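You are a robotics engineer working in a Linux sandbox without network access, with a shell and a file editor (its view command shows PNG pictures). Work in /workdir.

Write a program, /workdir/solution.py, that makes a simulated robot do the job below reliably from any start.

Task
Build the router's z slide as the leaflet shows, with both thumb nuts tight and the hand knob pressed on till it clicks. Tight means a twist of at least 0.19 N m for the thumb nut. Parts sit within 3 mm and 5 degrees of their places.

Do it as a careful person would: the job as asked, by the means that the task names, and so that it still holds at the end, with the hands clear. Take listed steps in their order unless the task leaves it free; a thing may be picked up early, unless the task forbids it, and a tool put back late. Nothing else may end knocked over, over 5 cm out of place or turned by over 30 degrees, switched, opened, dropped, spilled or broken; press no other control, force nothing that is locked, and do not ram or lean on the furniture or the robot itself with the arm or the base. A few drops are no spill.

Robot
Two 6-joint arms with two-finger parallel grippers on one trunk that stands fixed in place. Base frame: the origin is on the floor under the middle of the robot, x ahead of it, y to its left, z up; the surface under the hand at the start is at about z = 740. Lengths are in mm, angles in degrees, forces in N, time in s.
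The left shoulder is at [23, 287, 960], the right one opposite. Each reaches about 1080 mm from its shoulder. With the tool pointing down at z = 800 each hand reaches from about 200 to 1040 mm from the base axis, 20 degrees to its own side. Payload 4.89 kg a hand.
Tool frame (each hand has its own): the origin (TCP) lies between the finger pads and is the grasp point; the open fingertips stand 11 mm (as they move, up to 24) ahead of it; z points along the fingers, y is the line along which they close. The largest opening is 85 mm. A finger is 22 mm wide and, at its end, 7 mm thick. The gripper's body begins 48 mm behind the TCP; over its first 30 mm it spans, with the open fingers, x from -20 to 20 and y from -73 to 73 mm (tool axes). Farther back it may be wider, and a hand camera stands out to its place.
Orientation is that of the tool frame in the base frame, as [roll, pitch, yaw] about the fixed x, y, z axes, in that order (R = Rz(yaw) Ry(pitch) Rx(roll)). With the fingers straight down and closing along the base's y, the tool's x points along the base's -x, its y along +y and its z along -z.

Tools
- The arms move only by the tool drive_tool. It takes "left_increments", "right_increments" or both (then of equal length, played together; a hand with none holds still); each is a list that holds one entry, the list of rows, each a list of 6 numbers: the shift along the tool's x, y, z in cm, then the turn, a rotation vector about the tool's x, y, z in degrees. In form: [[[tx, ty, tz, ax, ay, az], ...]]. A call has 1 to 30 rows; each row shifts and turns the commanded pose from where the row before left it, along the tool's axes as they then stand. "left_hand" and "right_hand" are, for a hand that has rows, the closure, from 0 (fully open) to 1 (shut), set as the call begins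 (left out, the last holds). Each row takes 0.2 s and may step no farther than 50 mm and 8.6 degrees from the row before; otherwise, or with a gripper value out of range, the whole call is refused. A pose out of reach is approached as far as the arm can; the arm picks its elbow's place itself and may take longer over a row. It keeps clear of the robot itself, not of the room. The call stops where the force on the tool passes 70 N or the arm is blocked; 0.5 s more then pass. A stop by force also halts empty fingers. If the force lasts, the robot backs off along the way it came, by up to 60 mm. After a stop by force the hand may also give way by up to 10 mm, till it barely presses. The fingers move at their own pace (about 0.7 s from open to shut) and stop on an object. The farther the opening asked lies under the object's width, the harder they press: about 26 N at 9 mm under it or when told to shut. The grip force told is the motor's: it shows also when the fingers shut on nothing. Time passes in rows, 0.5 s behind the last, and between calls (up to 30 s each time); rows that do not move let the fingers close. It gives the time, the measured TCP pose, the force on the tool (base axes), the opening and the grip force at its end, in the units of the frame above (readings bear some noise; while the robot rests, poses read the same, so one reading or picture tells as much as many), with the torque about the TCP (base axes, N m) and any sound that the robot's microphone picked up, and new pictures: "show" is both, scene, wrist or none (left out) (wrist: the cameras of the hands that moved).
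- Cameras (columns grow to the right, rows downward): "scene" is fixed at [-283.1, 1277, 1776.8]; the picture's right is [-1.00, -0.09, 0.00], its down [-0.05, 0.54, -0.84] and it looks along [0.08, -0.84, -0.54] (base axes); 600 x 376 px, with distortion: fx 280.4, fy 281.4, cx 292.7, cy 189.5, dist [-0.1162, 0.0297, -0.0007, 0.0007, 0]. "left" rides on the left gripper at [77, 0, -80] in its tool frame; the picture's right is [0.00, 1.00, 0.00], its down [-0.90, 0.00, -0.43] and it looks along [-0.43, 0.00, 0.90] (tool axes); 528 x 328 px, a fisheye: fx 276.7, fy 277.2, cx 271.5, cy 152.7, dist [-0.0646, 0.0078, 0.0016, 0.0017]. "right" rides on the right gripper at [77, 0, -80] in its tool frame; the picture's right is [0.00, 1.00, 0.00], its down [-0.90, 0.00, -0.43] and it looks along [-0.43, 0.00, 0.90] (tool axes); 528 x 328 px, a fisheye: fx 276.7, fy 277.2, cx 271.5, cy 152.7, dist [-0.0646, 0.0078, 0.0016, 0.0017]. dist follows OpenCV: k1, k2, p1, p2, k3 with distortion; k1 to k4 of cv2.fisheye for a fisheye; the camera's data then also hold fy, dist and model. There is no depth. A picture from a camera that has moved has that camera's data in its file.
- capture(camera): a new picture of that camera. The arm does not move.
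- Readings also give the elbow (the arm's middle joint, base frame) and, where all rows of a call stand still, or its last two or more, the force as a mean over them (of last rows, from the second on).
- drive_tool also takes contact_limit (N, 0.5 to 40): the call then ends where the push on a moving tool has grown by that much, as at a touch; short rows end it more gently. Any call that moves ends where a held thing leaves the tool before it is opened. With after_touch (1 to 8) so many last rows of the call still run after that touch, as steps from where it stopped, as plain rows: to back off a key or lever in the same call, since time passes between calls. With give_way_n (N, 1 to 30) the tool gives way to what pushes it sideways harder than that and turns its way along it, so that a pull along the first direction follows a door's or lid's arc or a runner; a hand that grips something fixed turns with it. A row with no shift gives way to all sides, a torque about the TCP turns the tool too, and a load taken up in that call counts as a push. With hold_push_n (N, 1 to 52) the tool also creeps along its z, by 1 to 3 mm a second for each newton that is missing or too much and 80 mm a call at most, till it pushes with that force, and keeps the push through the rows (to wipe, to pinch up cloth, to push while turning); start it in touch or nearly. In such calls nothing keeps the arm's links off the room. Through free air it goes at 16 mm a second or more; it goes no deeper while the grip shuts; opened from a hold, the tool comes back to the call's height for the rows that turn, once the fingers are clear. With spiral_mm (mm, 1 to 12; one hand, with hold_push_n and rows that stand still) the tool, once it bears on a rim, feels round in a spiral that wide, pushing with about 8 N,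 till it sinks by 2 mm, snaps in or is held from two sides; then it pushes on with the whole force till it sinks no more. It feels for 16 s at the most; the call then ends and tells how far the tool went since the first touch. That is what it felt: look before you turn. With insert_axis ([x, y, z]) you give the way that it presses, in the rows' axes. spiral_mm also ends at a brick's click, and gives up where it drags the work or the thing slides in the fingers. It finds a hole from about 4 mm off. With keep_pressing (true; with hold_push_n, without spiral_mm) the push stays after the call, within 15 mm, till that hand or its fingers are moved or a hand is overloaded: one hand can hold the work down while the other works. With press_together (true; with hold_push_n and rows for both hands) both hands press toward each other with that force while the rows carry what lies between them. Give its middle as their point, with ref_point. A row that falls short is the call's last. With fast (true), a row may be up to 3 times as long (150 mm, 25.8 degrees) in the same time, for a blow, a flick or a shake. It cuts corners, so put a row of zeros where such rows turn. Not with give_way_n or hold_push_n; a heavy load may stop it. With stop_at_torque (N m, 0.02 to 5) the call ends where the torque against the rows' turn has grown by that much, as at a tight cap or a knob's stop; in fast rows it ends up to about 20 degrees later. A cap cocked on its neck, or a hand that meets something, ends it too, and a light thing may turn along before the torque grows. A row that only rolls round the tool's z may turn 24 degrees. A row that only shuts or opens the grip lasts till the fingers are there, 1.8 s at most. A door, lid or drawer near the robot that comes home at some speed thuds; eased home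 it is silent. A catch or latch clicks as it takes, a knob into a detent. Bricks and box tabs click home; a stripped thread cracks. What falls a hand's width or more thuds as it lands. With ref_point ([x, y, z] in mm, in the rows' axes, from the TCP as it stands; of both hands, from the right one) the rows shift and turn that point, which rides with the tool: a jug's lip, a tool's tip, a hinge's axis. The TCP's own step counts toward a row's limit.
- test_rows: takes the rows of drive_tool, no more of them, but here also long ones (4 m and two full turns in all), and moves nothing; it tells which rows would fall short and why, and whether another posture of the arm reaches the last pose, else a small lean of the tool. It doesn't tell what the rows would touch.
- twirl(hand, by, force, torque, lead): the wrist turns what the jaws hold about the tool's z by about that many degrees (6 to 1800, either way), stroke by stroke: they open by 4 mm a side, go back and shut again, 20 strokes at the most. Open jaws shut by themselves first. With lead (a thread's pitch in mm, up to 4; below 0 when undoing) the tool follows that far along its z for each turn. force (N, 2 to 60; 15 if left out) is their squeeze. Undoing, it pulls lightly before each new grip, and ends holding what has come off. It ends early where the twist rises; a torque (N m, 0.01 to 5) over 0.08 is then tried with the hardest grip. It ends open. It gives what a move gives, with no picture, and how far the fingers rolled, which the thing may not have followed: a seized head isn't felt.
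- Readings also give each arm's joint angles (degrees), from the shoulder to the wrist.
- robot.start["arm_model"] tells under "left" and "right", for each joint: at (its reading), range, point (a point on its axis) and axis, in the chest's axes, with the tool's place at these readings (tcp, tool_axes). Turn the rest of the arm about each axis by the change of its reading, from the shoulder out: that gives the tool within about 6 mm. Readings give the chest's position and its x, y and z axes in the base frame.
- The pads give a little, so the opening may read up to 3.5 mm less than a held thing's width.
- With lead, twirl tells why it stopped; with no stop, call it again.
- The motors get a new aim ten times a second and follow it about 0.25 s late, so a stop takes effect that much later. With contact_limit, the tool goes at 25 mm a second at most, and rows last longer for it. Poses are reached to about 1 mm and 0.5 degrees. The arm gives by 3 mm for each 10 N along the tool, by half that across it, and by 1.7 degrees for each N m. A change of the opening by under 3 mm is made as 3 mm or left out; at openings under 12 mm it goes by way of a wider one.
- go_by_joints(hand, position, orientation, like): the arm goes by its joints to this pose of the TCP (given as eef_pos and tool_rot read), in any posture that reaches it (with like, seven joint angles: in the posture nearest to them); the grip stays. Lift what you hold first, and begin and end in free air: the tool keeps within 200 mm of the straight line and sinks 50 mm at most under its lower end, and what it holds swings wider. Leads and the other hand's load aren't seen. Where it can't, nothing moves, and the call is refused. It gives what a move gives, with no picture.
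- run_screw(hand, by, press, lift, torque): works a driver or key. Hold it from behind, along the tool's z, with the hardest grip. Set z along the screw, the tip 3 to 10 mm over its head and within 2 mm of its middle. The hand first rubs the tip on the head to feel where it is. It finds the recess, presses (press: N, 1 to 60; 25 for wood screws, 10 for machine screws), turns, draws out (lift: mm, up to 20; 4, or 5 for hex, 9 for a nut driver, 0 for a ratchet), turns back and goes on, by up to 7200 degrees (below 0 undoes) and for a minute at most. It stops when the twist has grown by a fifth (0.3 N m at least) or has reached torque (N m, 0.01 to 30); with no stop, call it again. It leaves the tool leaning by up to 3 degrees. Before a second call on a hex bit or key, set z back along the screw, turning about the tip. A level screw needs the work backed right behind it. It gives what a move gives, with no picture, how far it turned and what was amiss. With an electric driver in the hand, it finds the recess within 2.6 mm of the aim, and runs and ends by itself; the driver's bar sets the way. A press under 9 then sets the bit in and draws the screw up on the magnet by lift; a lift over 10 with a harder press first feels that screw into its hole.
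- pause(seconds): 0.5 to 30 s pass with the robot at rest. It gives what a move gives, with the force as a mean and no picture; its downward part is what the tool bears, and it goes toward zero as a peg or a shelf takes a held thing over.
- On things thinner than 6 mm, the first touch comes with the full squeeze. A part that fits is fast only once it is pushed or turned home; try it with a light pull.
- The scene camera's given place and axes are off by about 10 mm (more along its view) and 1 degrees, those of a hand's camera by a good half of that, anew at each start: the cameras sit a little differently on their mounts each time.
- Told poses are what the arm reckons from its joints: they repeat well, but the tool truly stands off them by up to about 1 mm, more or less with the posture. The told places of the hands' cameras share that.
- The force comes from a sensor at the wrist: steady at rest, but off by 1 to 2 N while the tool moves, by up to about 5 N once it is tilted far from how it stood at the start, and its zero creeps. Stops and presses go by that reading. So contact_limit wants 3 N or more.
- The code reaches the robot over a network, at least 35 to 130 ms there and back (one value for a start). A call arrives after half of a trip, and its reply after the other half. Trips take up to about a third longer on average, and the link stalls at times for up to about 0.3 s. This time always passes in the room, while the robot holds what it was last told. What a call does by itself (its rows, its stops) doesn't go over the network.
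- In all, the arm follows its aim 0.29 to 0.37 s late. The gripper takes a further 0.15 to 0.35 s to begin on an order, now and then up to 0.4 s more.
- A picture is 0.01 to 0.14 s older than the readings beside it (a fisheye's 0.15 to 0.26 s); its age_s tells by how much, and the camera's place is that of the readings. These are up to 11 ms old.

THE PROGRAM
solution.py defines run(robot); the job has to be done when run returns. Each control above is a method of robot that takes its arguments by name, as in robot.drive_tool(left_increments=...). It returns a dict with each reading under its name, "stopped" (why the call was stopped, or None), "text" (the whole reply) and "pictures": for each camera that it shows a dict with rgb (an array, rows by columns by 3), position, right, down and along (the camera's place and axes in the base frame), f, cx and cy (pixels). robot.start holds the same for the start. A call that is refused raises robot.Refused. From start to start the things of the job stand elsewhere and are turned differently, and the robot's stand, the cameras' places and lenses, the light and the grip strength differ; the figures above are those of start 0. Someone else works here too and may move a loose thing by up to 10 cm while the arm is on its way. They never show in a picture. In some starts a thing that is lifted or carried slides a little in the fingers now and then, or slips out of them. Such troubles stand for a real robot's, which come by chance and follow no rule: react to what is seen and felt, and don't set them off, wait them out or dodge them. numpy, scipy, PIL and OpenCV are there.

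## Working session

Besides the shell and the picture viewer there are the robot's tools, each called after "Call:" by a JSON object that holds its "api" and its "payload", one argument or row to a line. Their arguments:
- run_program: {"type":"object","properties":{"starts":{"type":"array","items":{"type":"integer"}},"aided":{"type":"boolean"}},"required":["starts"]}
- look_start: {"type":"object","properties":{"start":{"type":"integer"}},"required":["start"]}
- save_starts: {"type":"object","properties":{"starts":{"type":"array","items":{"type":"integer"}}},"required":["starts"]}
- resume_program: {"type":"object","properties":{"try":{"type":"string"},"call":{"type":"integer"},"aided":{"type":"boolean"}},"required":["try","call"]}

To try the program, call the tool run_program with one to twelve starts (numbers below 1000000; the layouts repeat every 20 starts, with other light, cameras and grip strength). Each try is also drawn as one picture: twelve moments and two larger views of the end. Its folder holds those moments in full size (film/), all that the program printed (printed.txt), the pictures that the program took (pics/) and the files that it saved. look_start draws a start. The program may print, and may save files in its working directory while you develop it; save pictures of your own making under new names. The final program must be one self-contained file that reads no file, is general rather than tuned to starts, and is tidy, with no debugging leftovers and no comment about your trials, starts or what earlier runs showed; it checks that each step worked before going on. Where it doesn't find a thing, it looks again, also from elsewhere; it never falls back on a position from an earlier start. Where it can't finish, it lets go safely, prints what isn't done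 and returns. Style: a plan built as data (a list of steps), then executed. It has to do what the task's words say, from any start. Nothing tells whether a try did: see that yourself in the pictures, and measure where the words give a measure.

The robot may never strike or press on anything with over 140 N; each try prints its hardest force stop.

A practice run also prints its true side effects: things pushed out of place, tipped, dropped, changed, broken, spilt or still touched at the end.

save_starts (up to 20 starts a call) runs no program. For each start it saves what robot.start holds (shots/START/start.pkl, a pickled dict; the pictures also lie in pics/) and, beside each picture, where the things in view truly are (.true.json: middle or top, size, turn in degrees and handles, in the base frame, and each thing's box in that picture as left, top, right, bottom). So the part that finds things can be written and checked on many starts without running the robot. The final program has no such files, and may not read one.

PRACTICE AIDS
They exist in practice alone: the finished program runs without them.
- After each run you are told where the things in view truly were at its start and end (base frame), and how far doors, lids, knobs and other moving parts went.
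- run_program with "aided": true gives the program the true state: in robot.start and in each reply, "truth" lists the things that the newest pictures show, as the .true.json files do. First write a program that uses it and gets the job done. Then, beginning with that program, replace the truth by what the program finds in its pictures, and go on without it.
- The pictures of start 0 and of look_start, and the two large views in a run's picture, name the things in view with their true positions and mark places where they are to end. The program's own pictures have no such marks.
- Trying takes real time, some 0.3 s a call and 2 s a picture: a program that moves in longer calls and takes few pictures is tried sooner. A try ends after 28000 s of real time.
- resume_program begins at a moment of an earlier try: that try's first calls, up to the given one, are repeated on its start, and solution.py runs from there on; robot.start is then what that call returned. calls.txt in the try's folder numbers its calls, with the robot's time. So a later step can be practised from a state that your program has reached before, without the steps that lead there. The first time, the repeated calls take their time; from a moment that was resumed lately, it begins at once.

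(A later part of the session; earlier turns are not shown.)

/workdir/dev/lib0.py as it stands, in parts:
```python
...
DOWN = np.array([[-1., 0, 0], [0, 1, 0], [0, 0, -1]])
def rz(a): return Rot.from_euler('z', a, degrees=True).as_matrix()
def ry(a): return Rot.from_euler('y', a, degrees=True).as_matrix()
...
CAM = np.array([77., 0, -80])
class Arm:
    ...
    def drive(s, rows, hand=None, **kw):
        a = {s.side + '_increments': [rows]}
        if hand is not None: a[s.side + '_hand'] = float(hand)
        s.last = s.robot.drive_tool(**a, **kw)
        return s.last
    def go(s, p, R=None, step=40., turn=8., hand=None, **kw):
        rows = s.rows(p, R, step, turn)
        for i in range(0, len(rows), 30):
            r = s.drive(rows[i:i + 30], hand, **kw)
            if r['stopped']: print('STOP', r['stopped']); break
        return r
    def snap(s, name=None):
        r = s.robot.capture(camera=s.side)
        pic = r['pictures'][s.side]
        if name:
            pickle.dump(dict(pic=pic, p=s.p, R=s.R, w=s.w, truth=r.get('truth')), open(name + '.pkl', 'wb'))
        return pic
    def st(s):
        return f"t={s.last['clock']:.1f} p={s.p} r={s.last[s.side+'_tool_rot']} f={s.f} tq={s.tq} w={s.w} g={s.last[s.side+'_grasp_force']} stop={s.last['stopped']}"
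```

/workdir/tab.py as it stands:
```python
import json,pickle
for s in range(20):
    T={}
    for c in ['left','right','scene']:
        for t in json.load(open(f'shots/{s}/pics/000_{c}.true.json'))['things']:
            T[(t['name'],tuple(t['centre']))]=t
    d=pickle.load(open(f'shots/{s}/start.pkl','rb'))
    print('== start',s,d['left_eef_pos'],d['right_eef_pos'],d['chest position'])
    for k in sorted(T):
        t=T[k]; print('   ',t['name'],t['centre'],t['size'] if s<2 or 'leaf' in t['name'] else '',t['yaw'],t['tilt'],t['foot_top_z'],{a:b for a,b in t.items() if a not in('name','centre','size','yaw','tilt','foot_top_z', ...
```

View /workdir/v/leaf0.png

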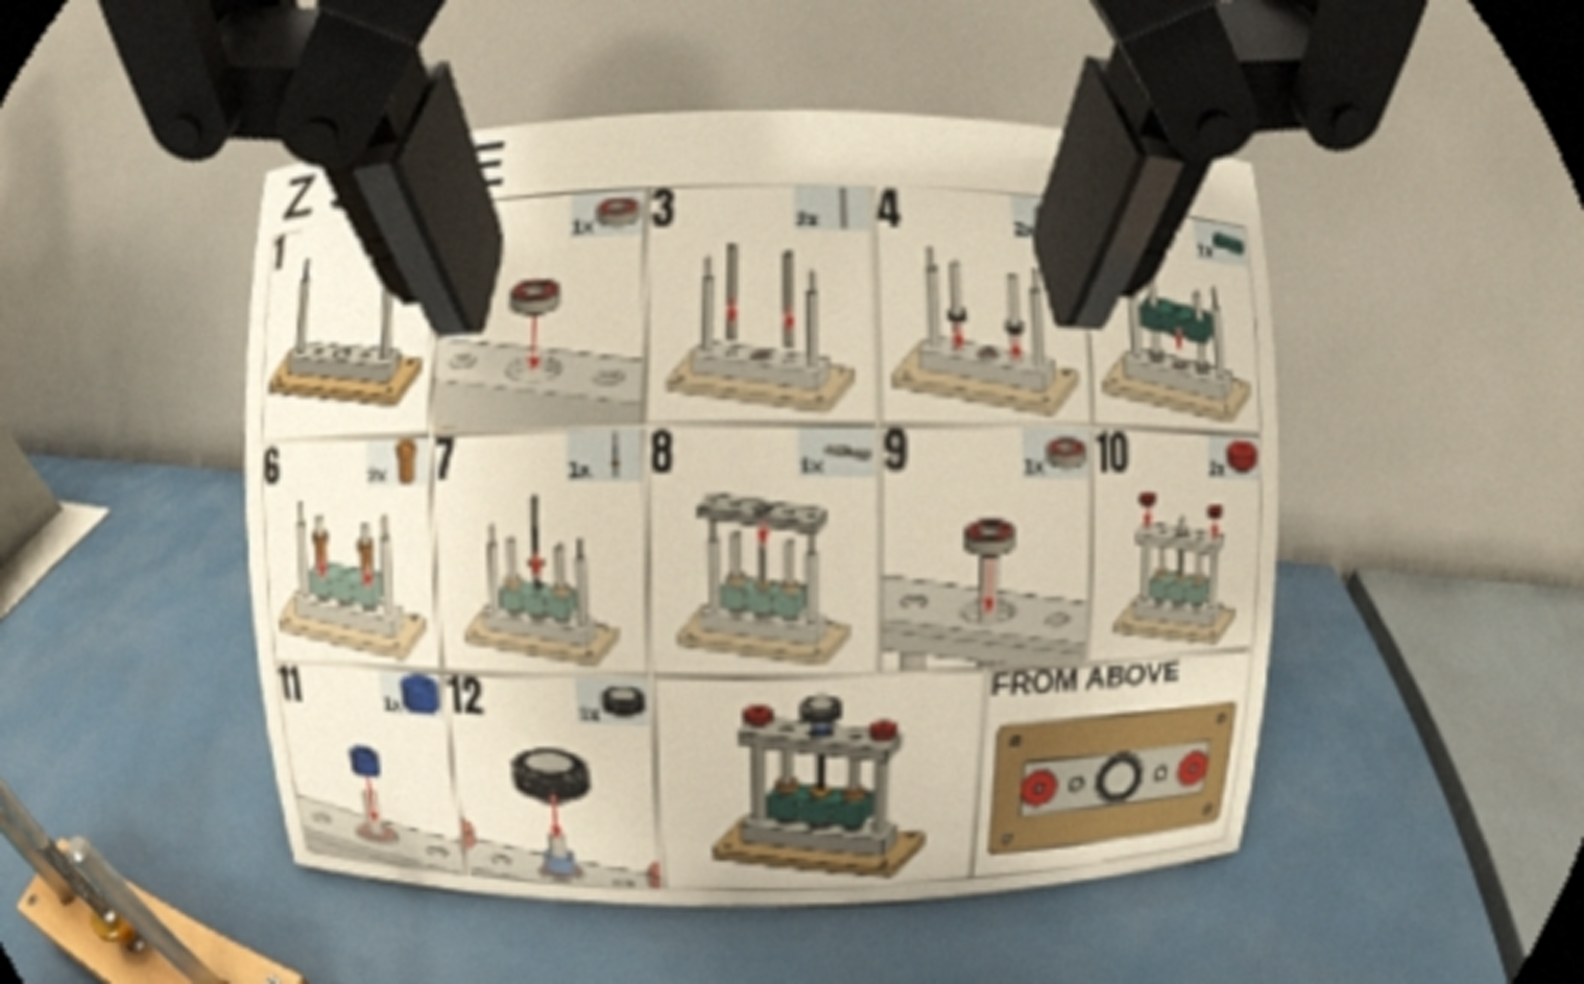

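View /workdir/v/leaf2.png

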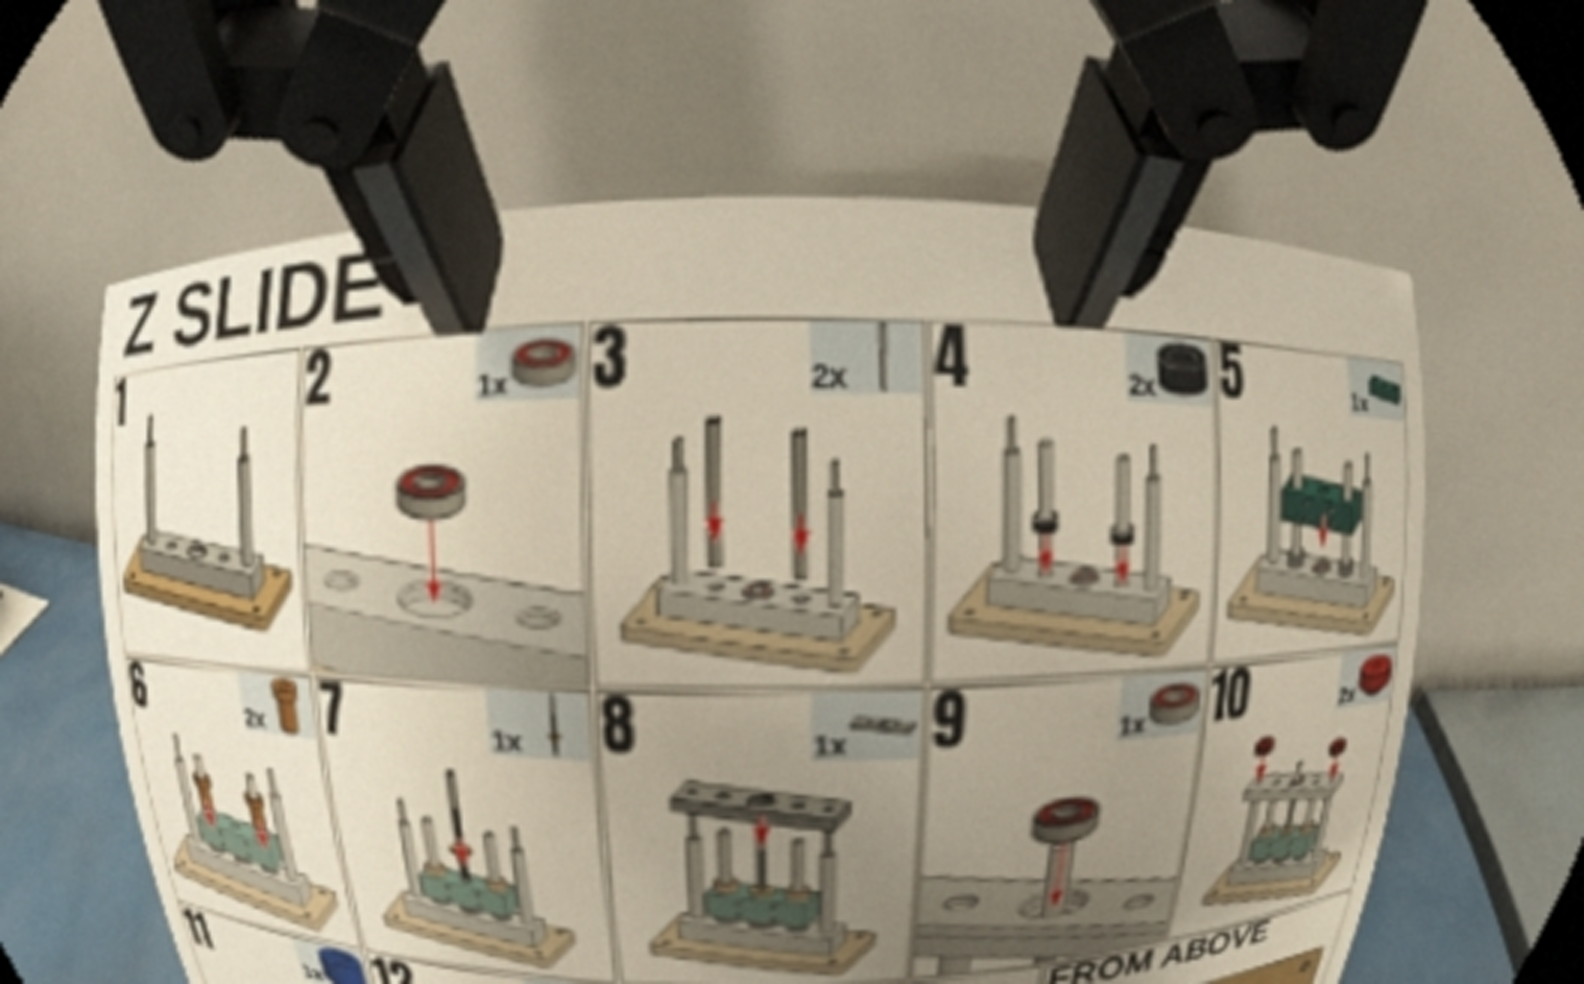

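```bash
cd /workdir; cat > dev/e2.py <<'E'
def look(a, tgt, d, pitch=0, yaw=0, name=None, hand=None):
    R = rz(yaw) @ ry(-pitch) @ DOWN
    along = R @ np.array([-.43, 0, .9]); along /= np.linalg.norm(along)
    p = np.array(tgt, float) - along * d - R @ CAM
    r = a.go(p, R, hand=hand)
    print(name, p.round(1), a.st())
    a.snap(name)
def run(robot):
    a = Arm(robot, 'right'); l = Arm(robot, 'left')
    l.go(l.p + [-50, 250, 0])
    c = np.array([859., -8, 873]); yaw = 10
    R = rz(yaw) @ ry(-32) @ DOWN
    along = R @ np.array([-.43, 0, .9])
    side = rz(yaw) @ np.array([0, 1., 0])
    up = np.cross(along, side)
    k = 0
    for d, u, v in [(250, 0, 50), (165, -100, 0), (165, 0, 0), (165, 100, 0)]:
        cam = c - along * d + side * u + up * v
        a.go(cam - R @ CAM, R)
        if k: a.snap(f'leaf{k}')
        k += 1
    a.go([700, 0, 1050], R)
    a.go([600, -100, 1000], DOWN)
    look(a, [610, -200, 748], 190, -10, 0, 'board0')
    look(a, [615, -170, 752], 135, -10, 0, 'board1')
    look(a, [615, -170, 752], 135, 25, 0, 'board2')
    look(a, [565, -109, 752], 135, 25, 0, 'nut0')
    look(a, [535, -267, 752], 135, -10, 0, 'nut1')
    look(a, [407, -333, 757], 140, 25, 0, 'bush0')
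    look(a, [407, -333, 757], 140, -15, 0, 'bush1')
    look(a, [442, -275, 745], 135, 20, 0, 'buf0')
    look(a, [387, -17, 745], 135, 20, 0, 'spacer0')
    look(a, [349, 43, 750], 135, -10, 0, 'knob0')
    look(a, [474, 140, 750], 150, -20, 0, 'bridge0')
    look(a, [474, 140, 750], 150, 20, 0, 'bridge1')
    look(a, [549, 251, 760], 150, -20, 0, 'car0')
    look(a, [549, 251, 760], 170, 25, 0, 'car1')
    look(a, [645, 215, 810], 220, 40, 0, 'rack0')
    look(a, [600, 10, 820], 230, 40, 0, 'base0')
    a.go(a.p + [0, 0, 100])
    look(a, [600, 10, 780], 270, -20, 0, 'base1')
E
cat dev/lib0.py dev/e2.py > solution.py
cat > dev/pk.py <<'E'
import pickle,cv2,glob,sys,numpy as np
# pk.py rundir out scale cols names...
d,out,sc,cols=sys.argv[1],sys.argv[2],float(sys.argv[3]),int(sys.argv[4])
ims=[]
for n in sys.argv[5:]:
    crop=None
    if ':' in n: n,crop=n.split(':'); crop=[int(v) for v in crop.split(',')]
    im=pickle.load(open(f'{d}/{n}.pkl','rb'))['pic']['rgb'][::-1,::-1,::-1]
    if crop: im=im[crop[1]:crop[3],crop[0]:crop[2]]
    im=cv2.resize(im,None,fx=sc,fy=sc,interpolation=cv2.INTER_CUBIC)
    cv2.putText(im,n,(5,20),0,.7,(0,255,255),2); ims.append(im)
while len(ims)%cols: ims.append(ims[0]*0)
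cv2.imwrite(f'v/{out}.png',np.vstack([np.hstack(ims[i:i+cols]) for i in range(0,len(ims),cols)]))
E
```

```text
(no output)
```

Call:
{"api": "run_program", "payload": {
  "starts": [1],
  "aided": true
}}

```text
start 1: the program ran to its end; ended at 46 s after 45 calls; force stops 0; side effects: none; picture: runs/004_start1/film.png
truly, at the start (base frame, mm): ball bearing middle [589.0, -178.0, 752.0], turned -77.0 degrees; guide rod middle [645.0, 270.0, 809.0], turned -90.0 degrees; rubber buffer middle [442.0, -275.0, 745.0], turned -133.0 degrees; flanged bush middle [673.0, -57.0, 757.0], turned 175.0 degrees; ball bearing middle [640.0, -160.0, 760.0], turned -90.0 degrees; guide rod middle [645.0, 160.0, 809.0], turned -90.0 degrees; rubber buffer middle [498.0, -13.0, 745.0], turned -92.0 degrees; flanged bush middle [407.0, -333.0, 757.0], turned -105.0 degrees; carriage middle [549.0, 251.0, 754.0], turned 166.0 degrees; lead screw middle [645.0, 215.0, 816.0], turned -90.0 degrees; top bridge middle [474.0, 140.0, 747.0], turned -160.0 degrees; spacer middle [387.0, -17.0, 745.0], turned -16.0 degrees; thumb nut middle [565.0, -109.0, 748.0], turned -131.0 degrees; thumb nut middle [535.0, -267.0, 748.0], turned 133.0 degrees; hand knob middle [349.0, 43.0, 750.0], turned 117.0 degrees; slide leaflet middle [859.0, -8.0, 873.0], turned -80.0 degrees
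truly, at the end (base frame, mm): ball bearing middle [589.0, -178.0, 752.0], turned -77.0 degrees; guide rod middle [645.0, 270.0, 809.0], turned -90.0 degrees; rubber buffer middle [442.0, -275.0, 745.0], turned -133.0 degrees; flanged bush middle [673.0, -57.0, 757.0], turned 175.0 degrees; ball bearing middle [640.0, -160.0, 760.0], turned -90.0 degrees; guide rod middle [645.0, 160.0, 809.0], turned -90.0 degrees; rubber buffer middle [498.0, -13.0, 745.0], turned -92.0 degrees; flanged bush middle [407.0, -333.0, 757.0], turned -105.0 degrees; carriage middle [549.0, 251.0, 754.0], turned 166.0 degrees; lead screw middle [645.0, 215.0, 816.0], turned -90.0 degrees; top bridge middle [474.0, 140.0, 747.0], turned -160.0 degrees; spacer middle [387.0, -17.0, 745.0], turned -16.0 degrees; thumb nut middle [565.0, -109.0, 748.0], turned -131.0 degrees; thumb nut middle [535.0, -267.0, 748.0], turned 133.0 degrees; hand knob middle [349.0, 43.0, 750.0], turned 117.0 degrees; slide leaflet middle [859.0, -8.0, 873.0], turned -80.0 degrees
truly, parts that move: flat box lid flap turns from 90 (shut) to 0 (open) degrees: 0 at the start, 0 to 0 on the way, 0 at the end
board0 [ 621.  -200.   838.9] t=14.7 p=[ 620.  -200.7  838.6] r=[-179.8, -10.3, -179.8] f=[-0.3 -0.3  0.7] tq=[ 0.05 -0.07  0.02] w=85.2 g=0.1 stop=None
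board1 [ 640.8 -170.   789.9] t=15.9 p=[ 640.4 -169.8  790.4] r=[179.9, -10.0, 179.8] f=[-0.2 -0.8 -0.3] tq=[ 0.11 -0.01  0.  ] w=85.2 g=0.1 stop=None
board2 [ 614.4 -170.   797.8] t=17.8 p=[ 615.1 -170.4  797.2] r=[-179.9, 25.0, -179.8] f=[ 0.2 -0.4  0.8] tq=[0.02 0.08 0.04] w=85.2 g=0.0 stop=None
nut0 [ 564.4 -109.   797.8] t=19.0 p=[ 564.3 -109.4  798.1] r=[-179.8, 25.0, -179.8] f=[0.1 0.1 0.9] tq=[-0.04  0.08  0.03] w=85.2 g=0.1 stop=None
nut1 [ 560.8 -267.   789.9] t=21.0 p=[ 559.9 -266.4  789.4] r=[179.7, -9.9, -180.0] f=[ 0.1 -0.1 -0.2] tq=[0.03 0.01 0.03] w=85.2 g=0.1 stop=None
bush0 [ 402.5 -333.   806. ] t=22.8 p=[ 414.3 -327.7  804.9] r=[179.9, 22.5, -179.9] f=[ 0.3 -0.4  0. ] tq=[0.03 0.07 0.03] w=85.2 g=0.0 stop=None
bush1 [ 435.1 -333.   797.4] t=24.7 p=[ 434.9 -333.1  797.2] r=[-179.6, -15.1, 179.7] f=[-0.3 -0.4  0.3] tq=[ 0.07 -0.06 -0.02] w=85.2 g=0.0 stop=None
buf0 [ 445.4 -275.   790.7] t=26.5 p=[ 445.3 -275.1  791.9] r=[179.9, 20.0, -179.9] f=[0.2 0.2 0.1] tq=[-0.05  0.04  0.  ] w=85.2 g=0.1 stop=None
spacer0 [390.4 -17.  790.7] t=28.7 p=[391.1 -16.9 790.7] r=[180.0, 20.0, -179.9] f=[-0.2 -0.6 -0.1] tq=[ 0.09 -0.02  0.04] w=85.2 g=0.1 stop=None
knob0 [374.8  43.  787.9] t=30.5 p=[375.3  43.3 787.6] r=[179.9, -10.0, 180.0] f=[-0.1 -0.7  0.1] tq=[ 0.11 -0.03 -0.01] w=85.2 g=0.1 stop=None
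bridge0 [504.5 140.  797.8] t=32.3 p=[504.8 138.7 797.7] r=[-179.9, -20.2, 179.7] f=[ 0.2 -0.8 -0.1] tq=[ 0.1   0.04 -0.03] w=85.2 g=0.1 stop=None
bridge1 [466.7 140.  806.2] t=34.4 p=[467.  140.1 806.5] r=[179.8, 20.0, -179.9] f=[-0.1 -0.3  0.1] tq=[0.02 0.   0.03] w=85.2 g=0.0 stop=None
car0 [579.5 251.  807.8] t=36.5 p=[578.8 251.  806.9] r=[-179.9, -19.9, 179.7] f=[-0.8 -0.7  0. ] tq=[ 0.11 -0.11 -0.02] w=85.2 g=0.1 stop=None
car1 [521.3 251.  828.1] t=38.5 p=[522.2 250.8 828.3] r=[-180.0, 24.9, -179.8] f=[0.1 0.4 0.4] tq=[-0.06  0.04  0.  ] w=85.2 g=0.1 stop=None
rack0 [555.2 215.  889.3] t=39.8 p=[554.4 215.3 889.5] r=[180.0, 39.9, 180.0] f=[0.2 0.2 0.5] tq=[-0.07  0.09 -0.01] w=85.2 g=0.1 stop=None
base0 [501.1  10.  903.5] t=41.8 p=[501.   10.3 903.5] r=[-179.9, 40.1, -179.9] f=[0.1 0.2 0.8] tq=[-0.05  0.13  0.  ] w=85.2 g=0.1 stop=None
base1 [618.9  10.  947.2] t=45.8 p=[619.1  10.9 947.4] r=[180.0, -19.9, 180.0] f=[-0.2 -0.7  0.1] tq=[ 0.08 -0.04 -0.03] w=85.2 g=0.1 stop=None
```

```bash
cd /workdir; R=runs/004_start1; python3 dev/pk.py $R a 1.8 2 leaf1 leaf3 base0 base1; python3 dev/pk.py $R b 1.8 2 board0 board2 rack0 car0 bridge0 bridge1; C=:184,100,344,250; python3 dev/pk.py $R c 3 4 nut0$C nut1$C bush0$C bush1$C buf0$C spacer0$C knob0$C board1$C
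```

```text
(no output)
```

View /workdir/v/a.png

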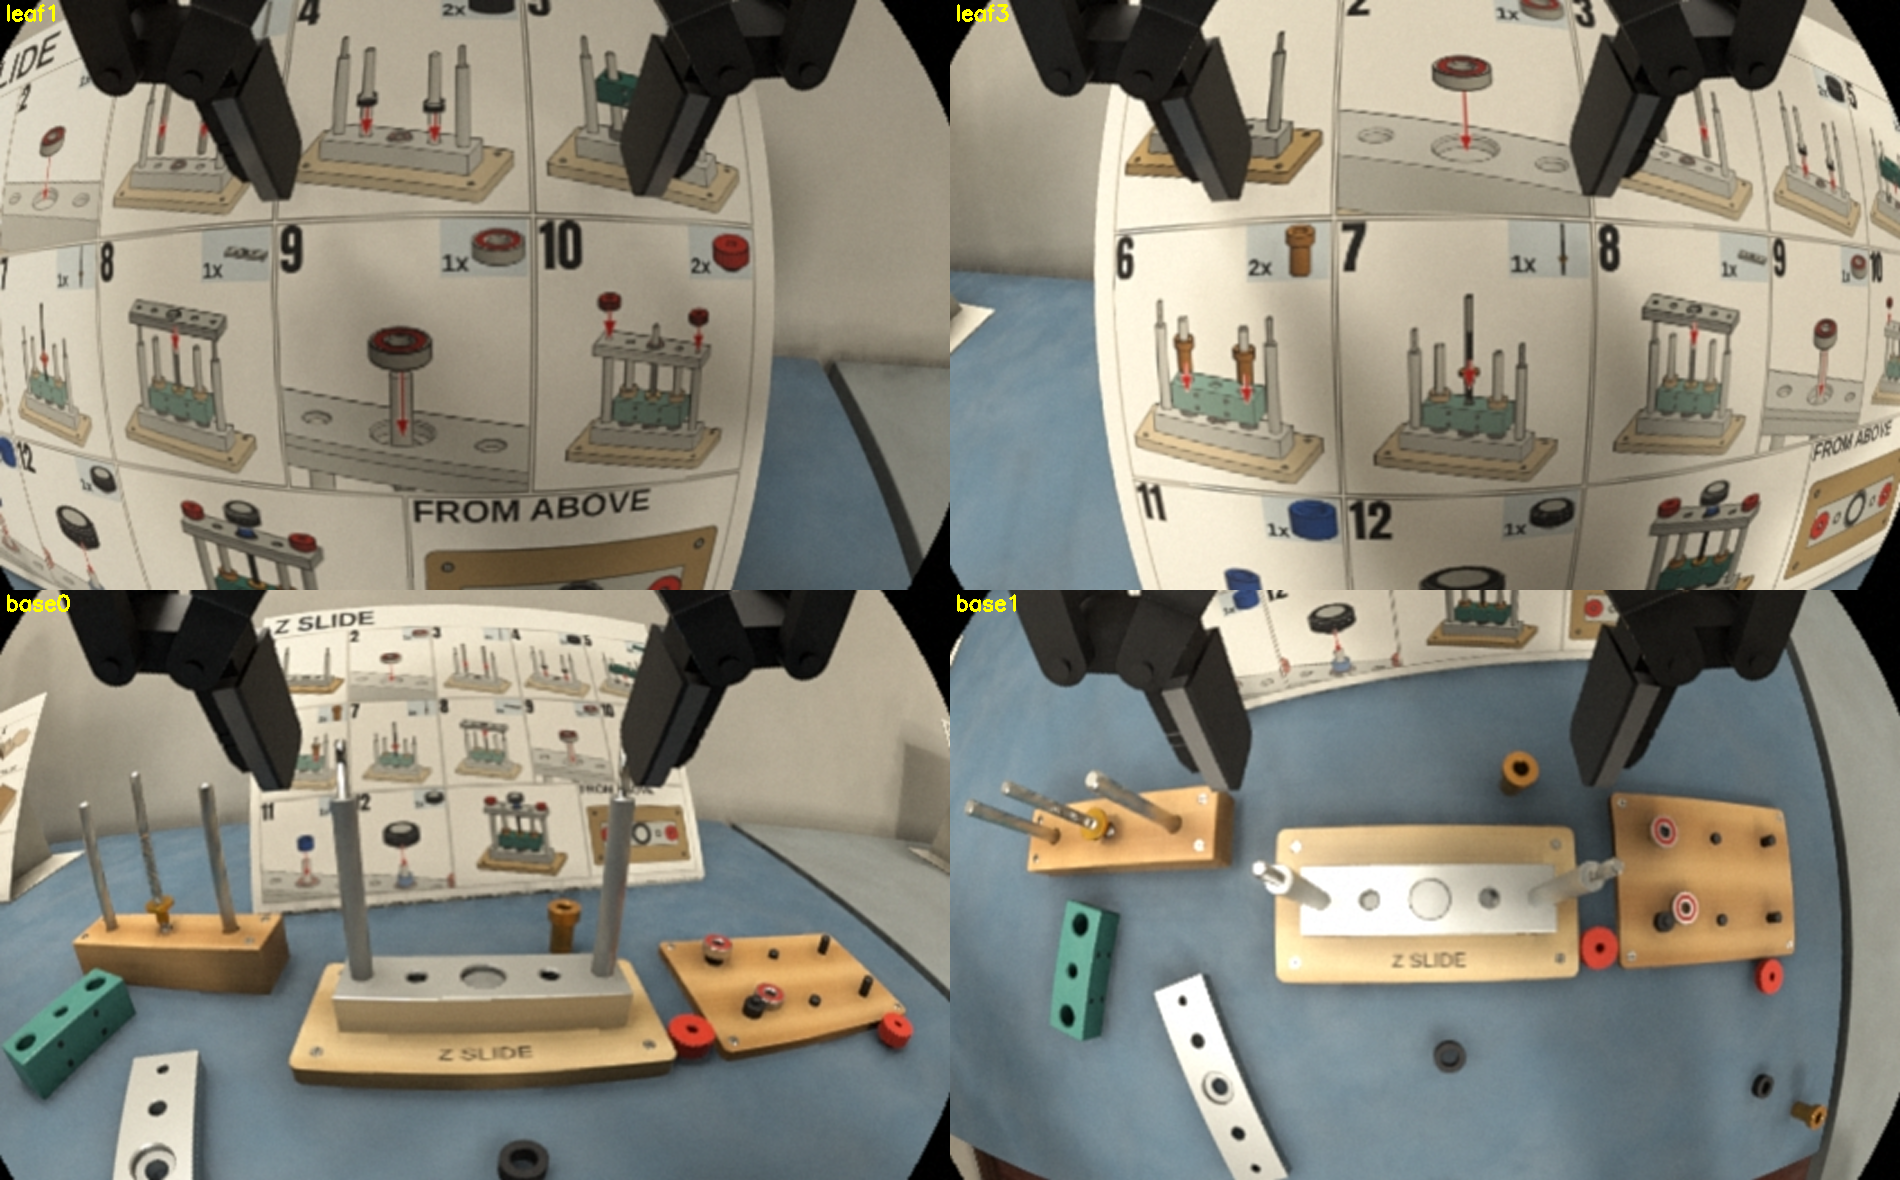

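View /workdir/v/b.png

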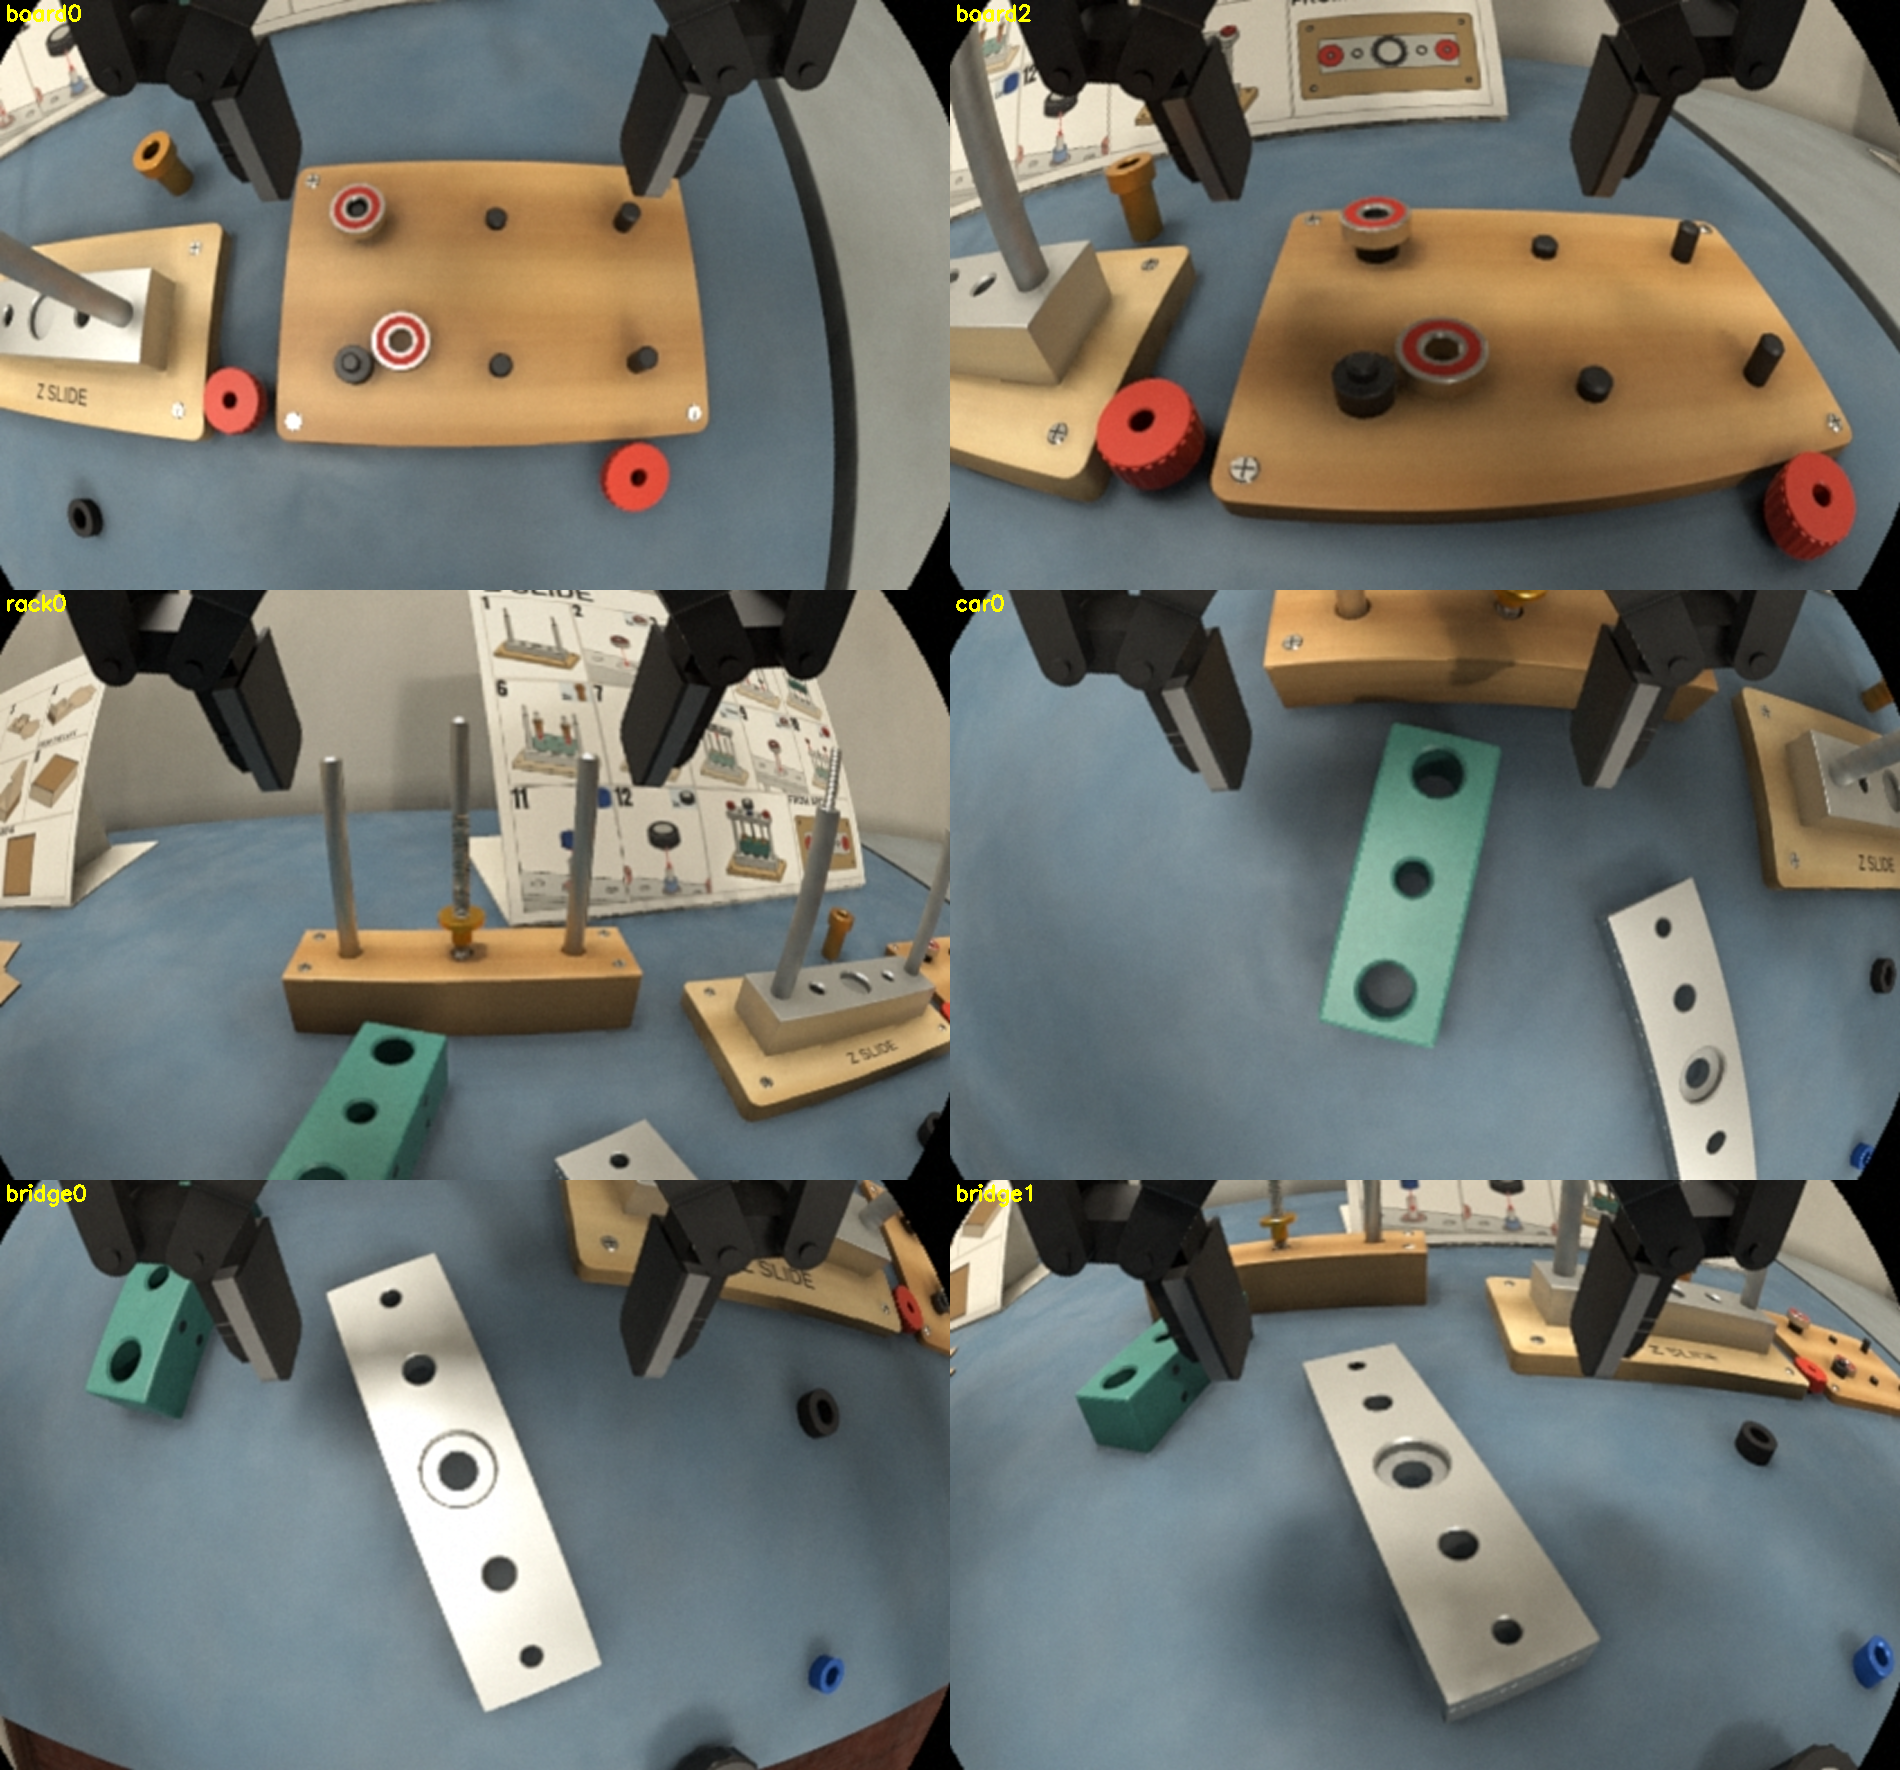

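View /workdir/v/c.png

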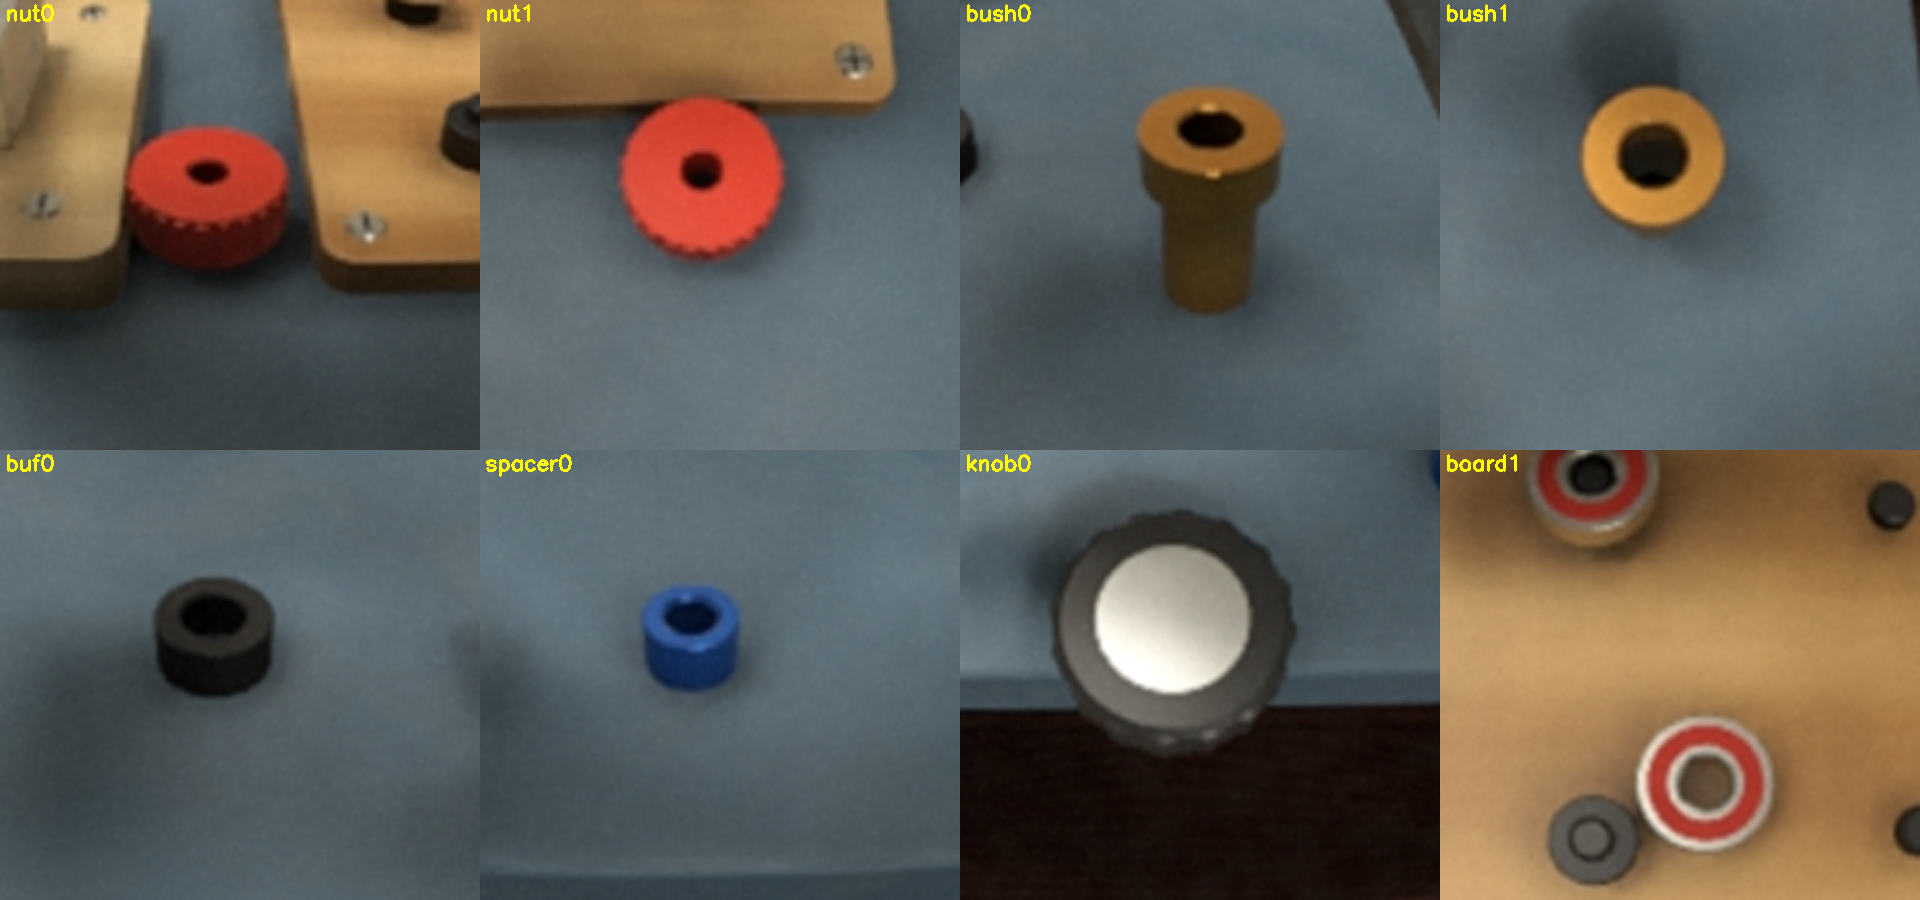

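```bash
cd /workdir
cat > dev/e3.py <<'E'
def look(a, tgt, d, pitch=0, yaw=0, name=None, hand=None):
    R = rz(yaw) @ ry(-pitch) @ DOWN
    along = R @ np.array([-.43, 0, .9]); along /= np.linalg.norm(along)
    p = np.array(tgt, float) - along * d - R @ CAM
    r = a.go(p, R, hand=hand)
    a.drive([[0]*6]*2)
    a.snap(name)
def run(robot):
    a = Arm(robot, 'right'); l = Arm(robot, 'left')
    l.go(l.p + [-50, 250, 0])
    a.go([600, 0, 980], DOWN); print('go', a.st())
    for i in range(3): a.drive([[0]*6]); print('zero', a.st())
    for d in [.03, .03, .03, .03, -.03, -.03, -.03, .1, .1, -.1]:
        a.drive([[d, 0, 0, 0, 0, 0]]); print(d, a.last['clock'], a.p, a.last['right_tool_rot'])
    for d in [5, -5, 5, -5]:
        a.drive([[d, d*.0, 0, 0, 0, 0]]); print(d, a.last['clock'], a.p, a.last['right_tool_rot'])
        a.last = robot.pause(seconds=1); print('  pause', a.p, a.last['right_tool_rot'])
    k = 0
    for h in [0, .25, .5, .6, .7, .8, .9, 1, 0]:
        a.drive([[0]*6], hand=h); print('hand', h, a.last['clock'], a.w, a.last['right_grasp_force'])
        if h in (0, .5, .7, 1): a.drive([[0]*6]*2); a.snap(f'g{k}'); k += 1
    k = 0
    for yaw, pitch, d in [(0, 0, 270), (45, 0, 270), (90, 0, 270), (-45, 0, 270), (-90, 0, 270), (-90, 25, 300), (0, -25, 290), (0, 25, 290), (90, 25, 300), (90, -20, 280)]:
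        look(a, [600, 0, 790], d, pitch, yaw, f'c{k}'); k += 1
        print(a.st())
    a.go([500, 0, 950], DOWN)
    look(a, [600, 0, 830], 200, 55, 0, f'c{k}'); k += 1
    print(a.st())
    look(a, [600, 0, 790], 170, 50, 0, f'c{k}'); k += 1
    print(a.st())
    a.go([500, 0, 950], DOWN)
    a.go([600, 0, 950], rz(45) @ DOWN)
    a.go([600, 0, 900], rz(45) @ DOWN, hand=.7); a.drive([[0]*6]*2); a.snap(f'c{k}'); k += 1
    a.go([600, 0, 820], rz(45) @ DOWN, contact_limit=5); print(a.st()); a.snap(f'c{k}'); k += 1
    a.go([600, 0, 950], rz(45) @ DOWN)
    a.go([549, 251, 950], DOWN, hand=0)
    look(a, [549, 251, 760], 170, 25, 76, 'car2')
    a.go([549, 251, 950])
    look(a, [549, 251, 760], 170, 25, -104, 'car3')
E
cat dev/lib0.py dev/e3.py > solution.py
```

```text
(no output)
```

Call:
{"api": "run_program", "payload": {
  "starts": [1]
}}

```text
start 1: the program ran to its end; ended at 118 s after 95 calls; force stops 0; side effects: none; picture: runs/005_start1/film.png
truly, at the start (base frame, mm): ball bearing middle [589.0, -178.0, 752.0], turned -77.0 degrees; guide rod middle [645.0, 270.0, 809.0], turned -90.0 degrees; rubber buffer middle [442.0, -275.0, 745.0], turned -133.0 degrees; flanged bush middle [673.0, -57.0, 757.0], turned 175.0 degrees; ball bearing middle [640.0, -160.0, 760.0], turned -90.0 degrees; guide rod middle [645.0, 160.0, 809.0], turned -90.0 degrees; rubber buffer middle [498.0, -13.0, 745.0], turned -92.0 degrees; flanged bush middle [407.0, -333.0, 757.0], turned -105.0 degrees; carriage middle [549.0, 251.0, 754.0], turned 166.0 degrees; lead screw middle [645.0, 215.0, 816.0], turned -90.0 degrees; top bridge middle [474.0, 140.0, 747.0], turned -160.0 degrees; spacer middle [387.0, -17.0, 745.0], turned -16.0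 degrees; thumb nut middle [565.0, -109.0, 748.0], turned -131.0 degrees; thumb nut middle [535.0, -267.0, 748.0], turned 133.0 degrees; hand knob middle [349.0, 43.0, 750.0], turned 117.0 degrees; slide leaflet middle [859.0, -8.0, 873.0], turned -80.0 degrees
truly, at the end (base frame, mm): ball bearing middle [589.0, -178.0, 752.0], turned -77.0 degrees; guide rod middle [645.0, 270.0, 809.0], turned -90.0 degrees; rubber buffer middle [442.0, -275.0, 745.0], turned -133.0 degrees; flanged bush middle [673.0, -57.0, 757.0], turned 175.0 degrees; ball bearing middle [640.0, -160.0, 760.0], turned -90.0 degrees; guide rod middle [645.0, 160.0, 809.0], turned -90.0 degrees; rubber buffer middle [498.0, -13.0, 745.0], turned -92.0 degrees; flanged bush middle [407.0, -333.0, 757.0], turned -105.0 degrees; carriage middle [549.0, 251.0, 754.0], turned 166.0 degrees; lead screw middle [645.0, 215.0, 816.0], turned -90.0 degrees; top bridge middle [474.0, 140.0, 747.0], turned -160.0 degrees; spacer middle [387.0, -17.0, 745.0], turned -16.0 degrees; thumb nut middle [565.0, -109.0, 748.0], turned -131.0 degrees; thumb nut middle [535.0, -267.0, 748.0], turned 133.0 degrees; hand knob middle [349.0, 43.0, 750.0], turned 117.0 degrees; flat box lid flap middle [570.0, 570.0, 741.0], turned to 0.0 degrees (shut 90.0, open 0.0)
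truly, parts that move: flat box lid flap turns from 90 (shut) to 0 (open) degrees: 0 at the start, 0 to 0 on the way, 0 at the end
0e-01  9.798e+02] [179.9, 0.0, 180.0]
0.1 15.3 [ 5.984e+02 -2.000e-01  9.800e+02] [179.9, 0.0, 180.0]
0.1 16.2 [5.973e+02 1.000e-01 9.800e+02] [179.9, 0.0, 180.0]
-0.1 17.2 [ 5.985e+02 -2.000e-01  9.799e+02] [179.9, 0.0, 180.0]
5 18.1 [5.484e+02 4.000e-01 9.801e+02] [179.9, 0.1, 180.0]
  pause [5.487e+02 5.000e-01 9.801e+02] [179.9, 0.0, 180.0]
-5 20.7 [598.9   0.  980.1] [179.9, -0.1, -180.0]
  pause [5.988e+02 1.000e-01 9.801e+02] [179.9, 0.0, -180.0]
5 23.2 [ 5.484e+02 -1.000e-01  9.800e+02] [179.9, 0.1, -180.0]
  pause [ 5.484e+02 -1.000e-01  9.800e+02] [179.9, 0.0, -180.0]
-5 25.8 [ 5.982e+02 -3.000e-01  9.797e+02] [179.9, -0.1, 180.0]
  pause [ 5.979e+02 -4.000e-01  9.797e+02] [179.9, 0.0, 180.0]
hand 0 28.3 85.2 0.1
hand 0.25 31.1 64.0 0.1
hand 0.5 32.4 42.0 0.2
hand 0.6 35.0 34.0 0.0
hand 0.7 36.4 25.2 0.1
hand 0.8 39.0 17.2 0.0
hand 0.9 40.4 8.4 0.0
hand 1 41.7 0.0 17.4
hand 0 44.9 84.8 0.1
t=48.5 p=[5.602e+02 1.000e-01 9.537e+02] r=[179.9, 0.0, -180.0] f=[ 0.4 -0.2  0.3] tq=[0.04 0.08 0.03] w=84.8 g=0.0 stop=None
t=51.7 p=[572.7 -26.9 953.9] r=[-179.7, -0.2, -135.0] f=[-0.1 -0.7 -0.2] tq=[0.1 0.  0. ] w=84.8 g=0.1 stop=None
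t=54.9 p=[600.  -40.6 953.3] r=[179.8, 0.2, -90.0] f=[-0.9 -0.5  0.5] tq=[ 0.06 -0.1   0.  ] w=84.8 g=0.0 stop=None
t=60.3 p=[571.8  28.3 953.6] r=[-179.9, 0.1, 134.9] f=[ 0.5 -0.8 -0.2] tq=[0.12 0.08 0.01] w=84.8 g=0.1 stop=None
t=63.5 p=[599.6  38.9 953.5] r=[179.8, -0.2, 90.1] f=[-0.5 -0.6  0.5] tq=[ 0.09 -0.06  0.01] w=84.8 g=0.1 stop=None
t=66.3 p=[600.1 128.  941. ] r=[-179.8, 24.9, 90.0] f=[-0.8 -1.1  0. ] tq=[ 0.18 -0.13  0.05] w=84.8 g=0.0 stop=None
t=70.9 p=[6.338e+02 5.000e-01 9.754e+02] r=[-179.9, -24.6, -180.0] f=[-0.2  0.   0.3] tq=[ 0.   -0.04 -0.02] w=84.8 g=0.0 stop=None
t=74.3 p=[ 4.795e+02 -1.000e-01  9.347e+02] r=[180.0, 24.8, -180.0] f=[ 0.3 -0.1  0.9] tq=[0.   0.13 0.01] w=84.8 g=0.0 stop=None
t=78.7 p=[ 600.1 -128.7  941.2] r=[-179.8, 25.0, -90.1] f=[0.4 0.1 0.6] tq=[-0.08  0.11  0.02] w=84.8 g=0.0 stop=None
t=81.9 p=[599.5  18.3 966.6] r=[179.8, -20.1, -89.8] f=[-0.6 -0.8  0.1] tq=[ 0.14 -0.12  0.04] w=84.8 g=0.1 stop=None
t=88.5 p=[ 5.121e+02 -5.000e-01  8.795e+02] r=[-179.8, 54.9, 179.8] f=[0.6 0.3 0.5] tq=[-0.08  0.12 -0.03] w=84.8 g=0.0 stop=None
t=90.9 p=[5.466e+02 3.000e-01 8.401e+02] r=[179.7, 50.2, 179.9] f=[0.8 0.3 0.7] tq=[-0.09  0.17 -0.03] w=84.8 g=0.0 stop=None
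t=102.3 p=[6.000e+02 3.000e-01 8.198e+02] r=[-179.9, 0.2, -134.7] f=[-0.2 -0.4  0.4] tq=[ 0.06 -0.03  0.02] w=25.6 g=0.0 stop=None
```

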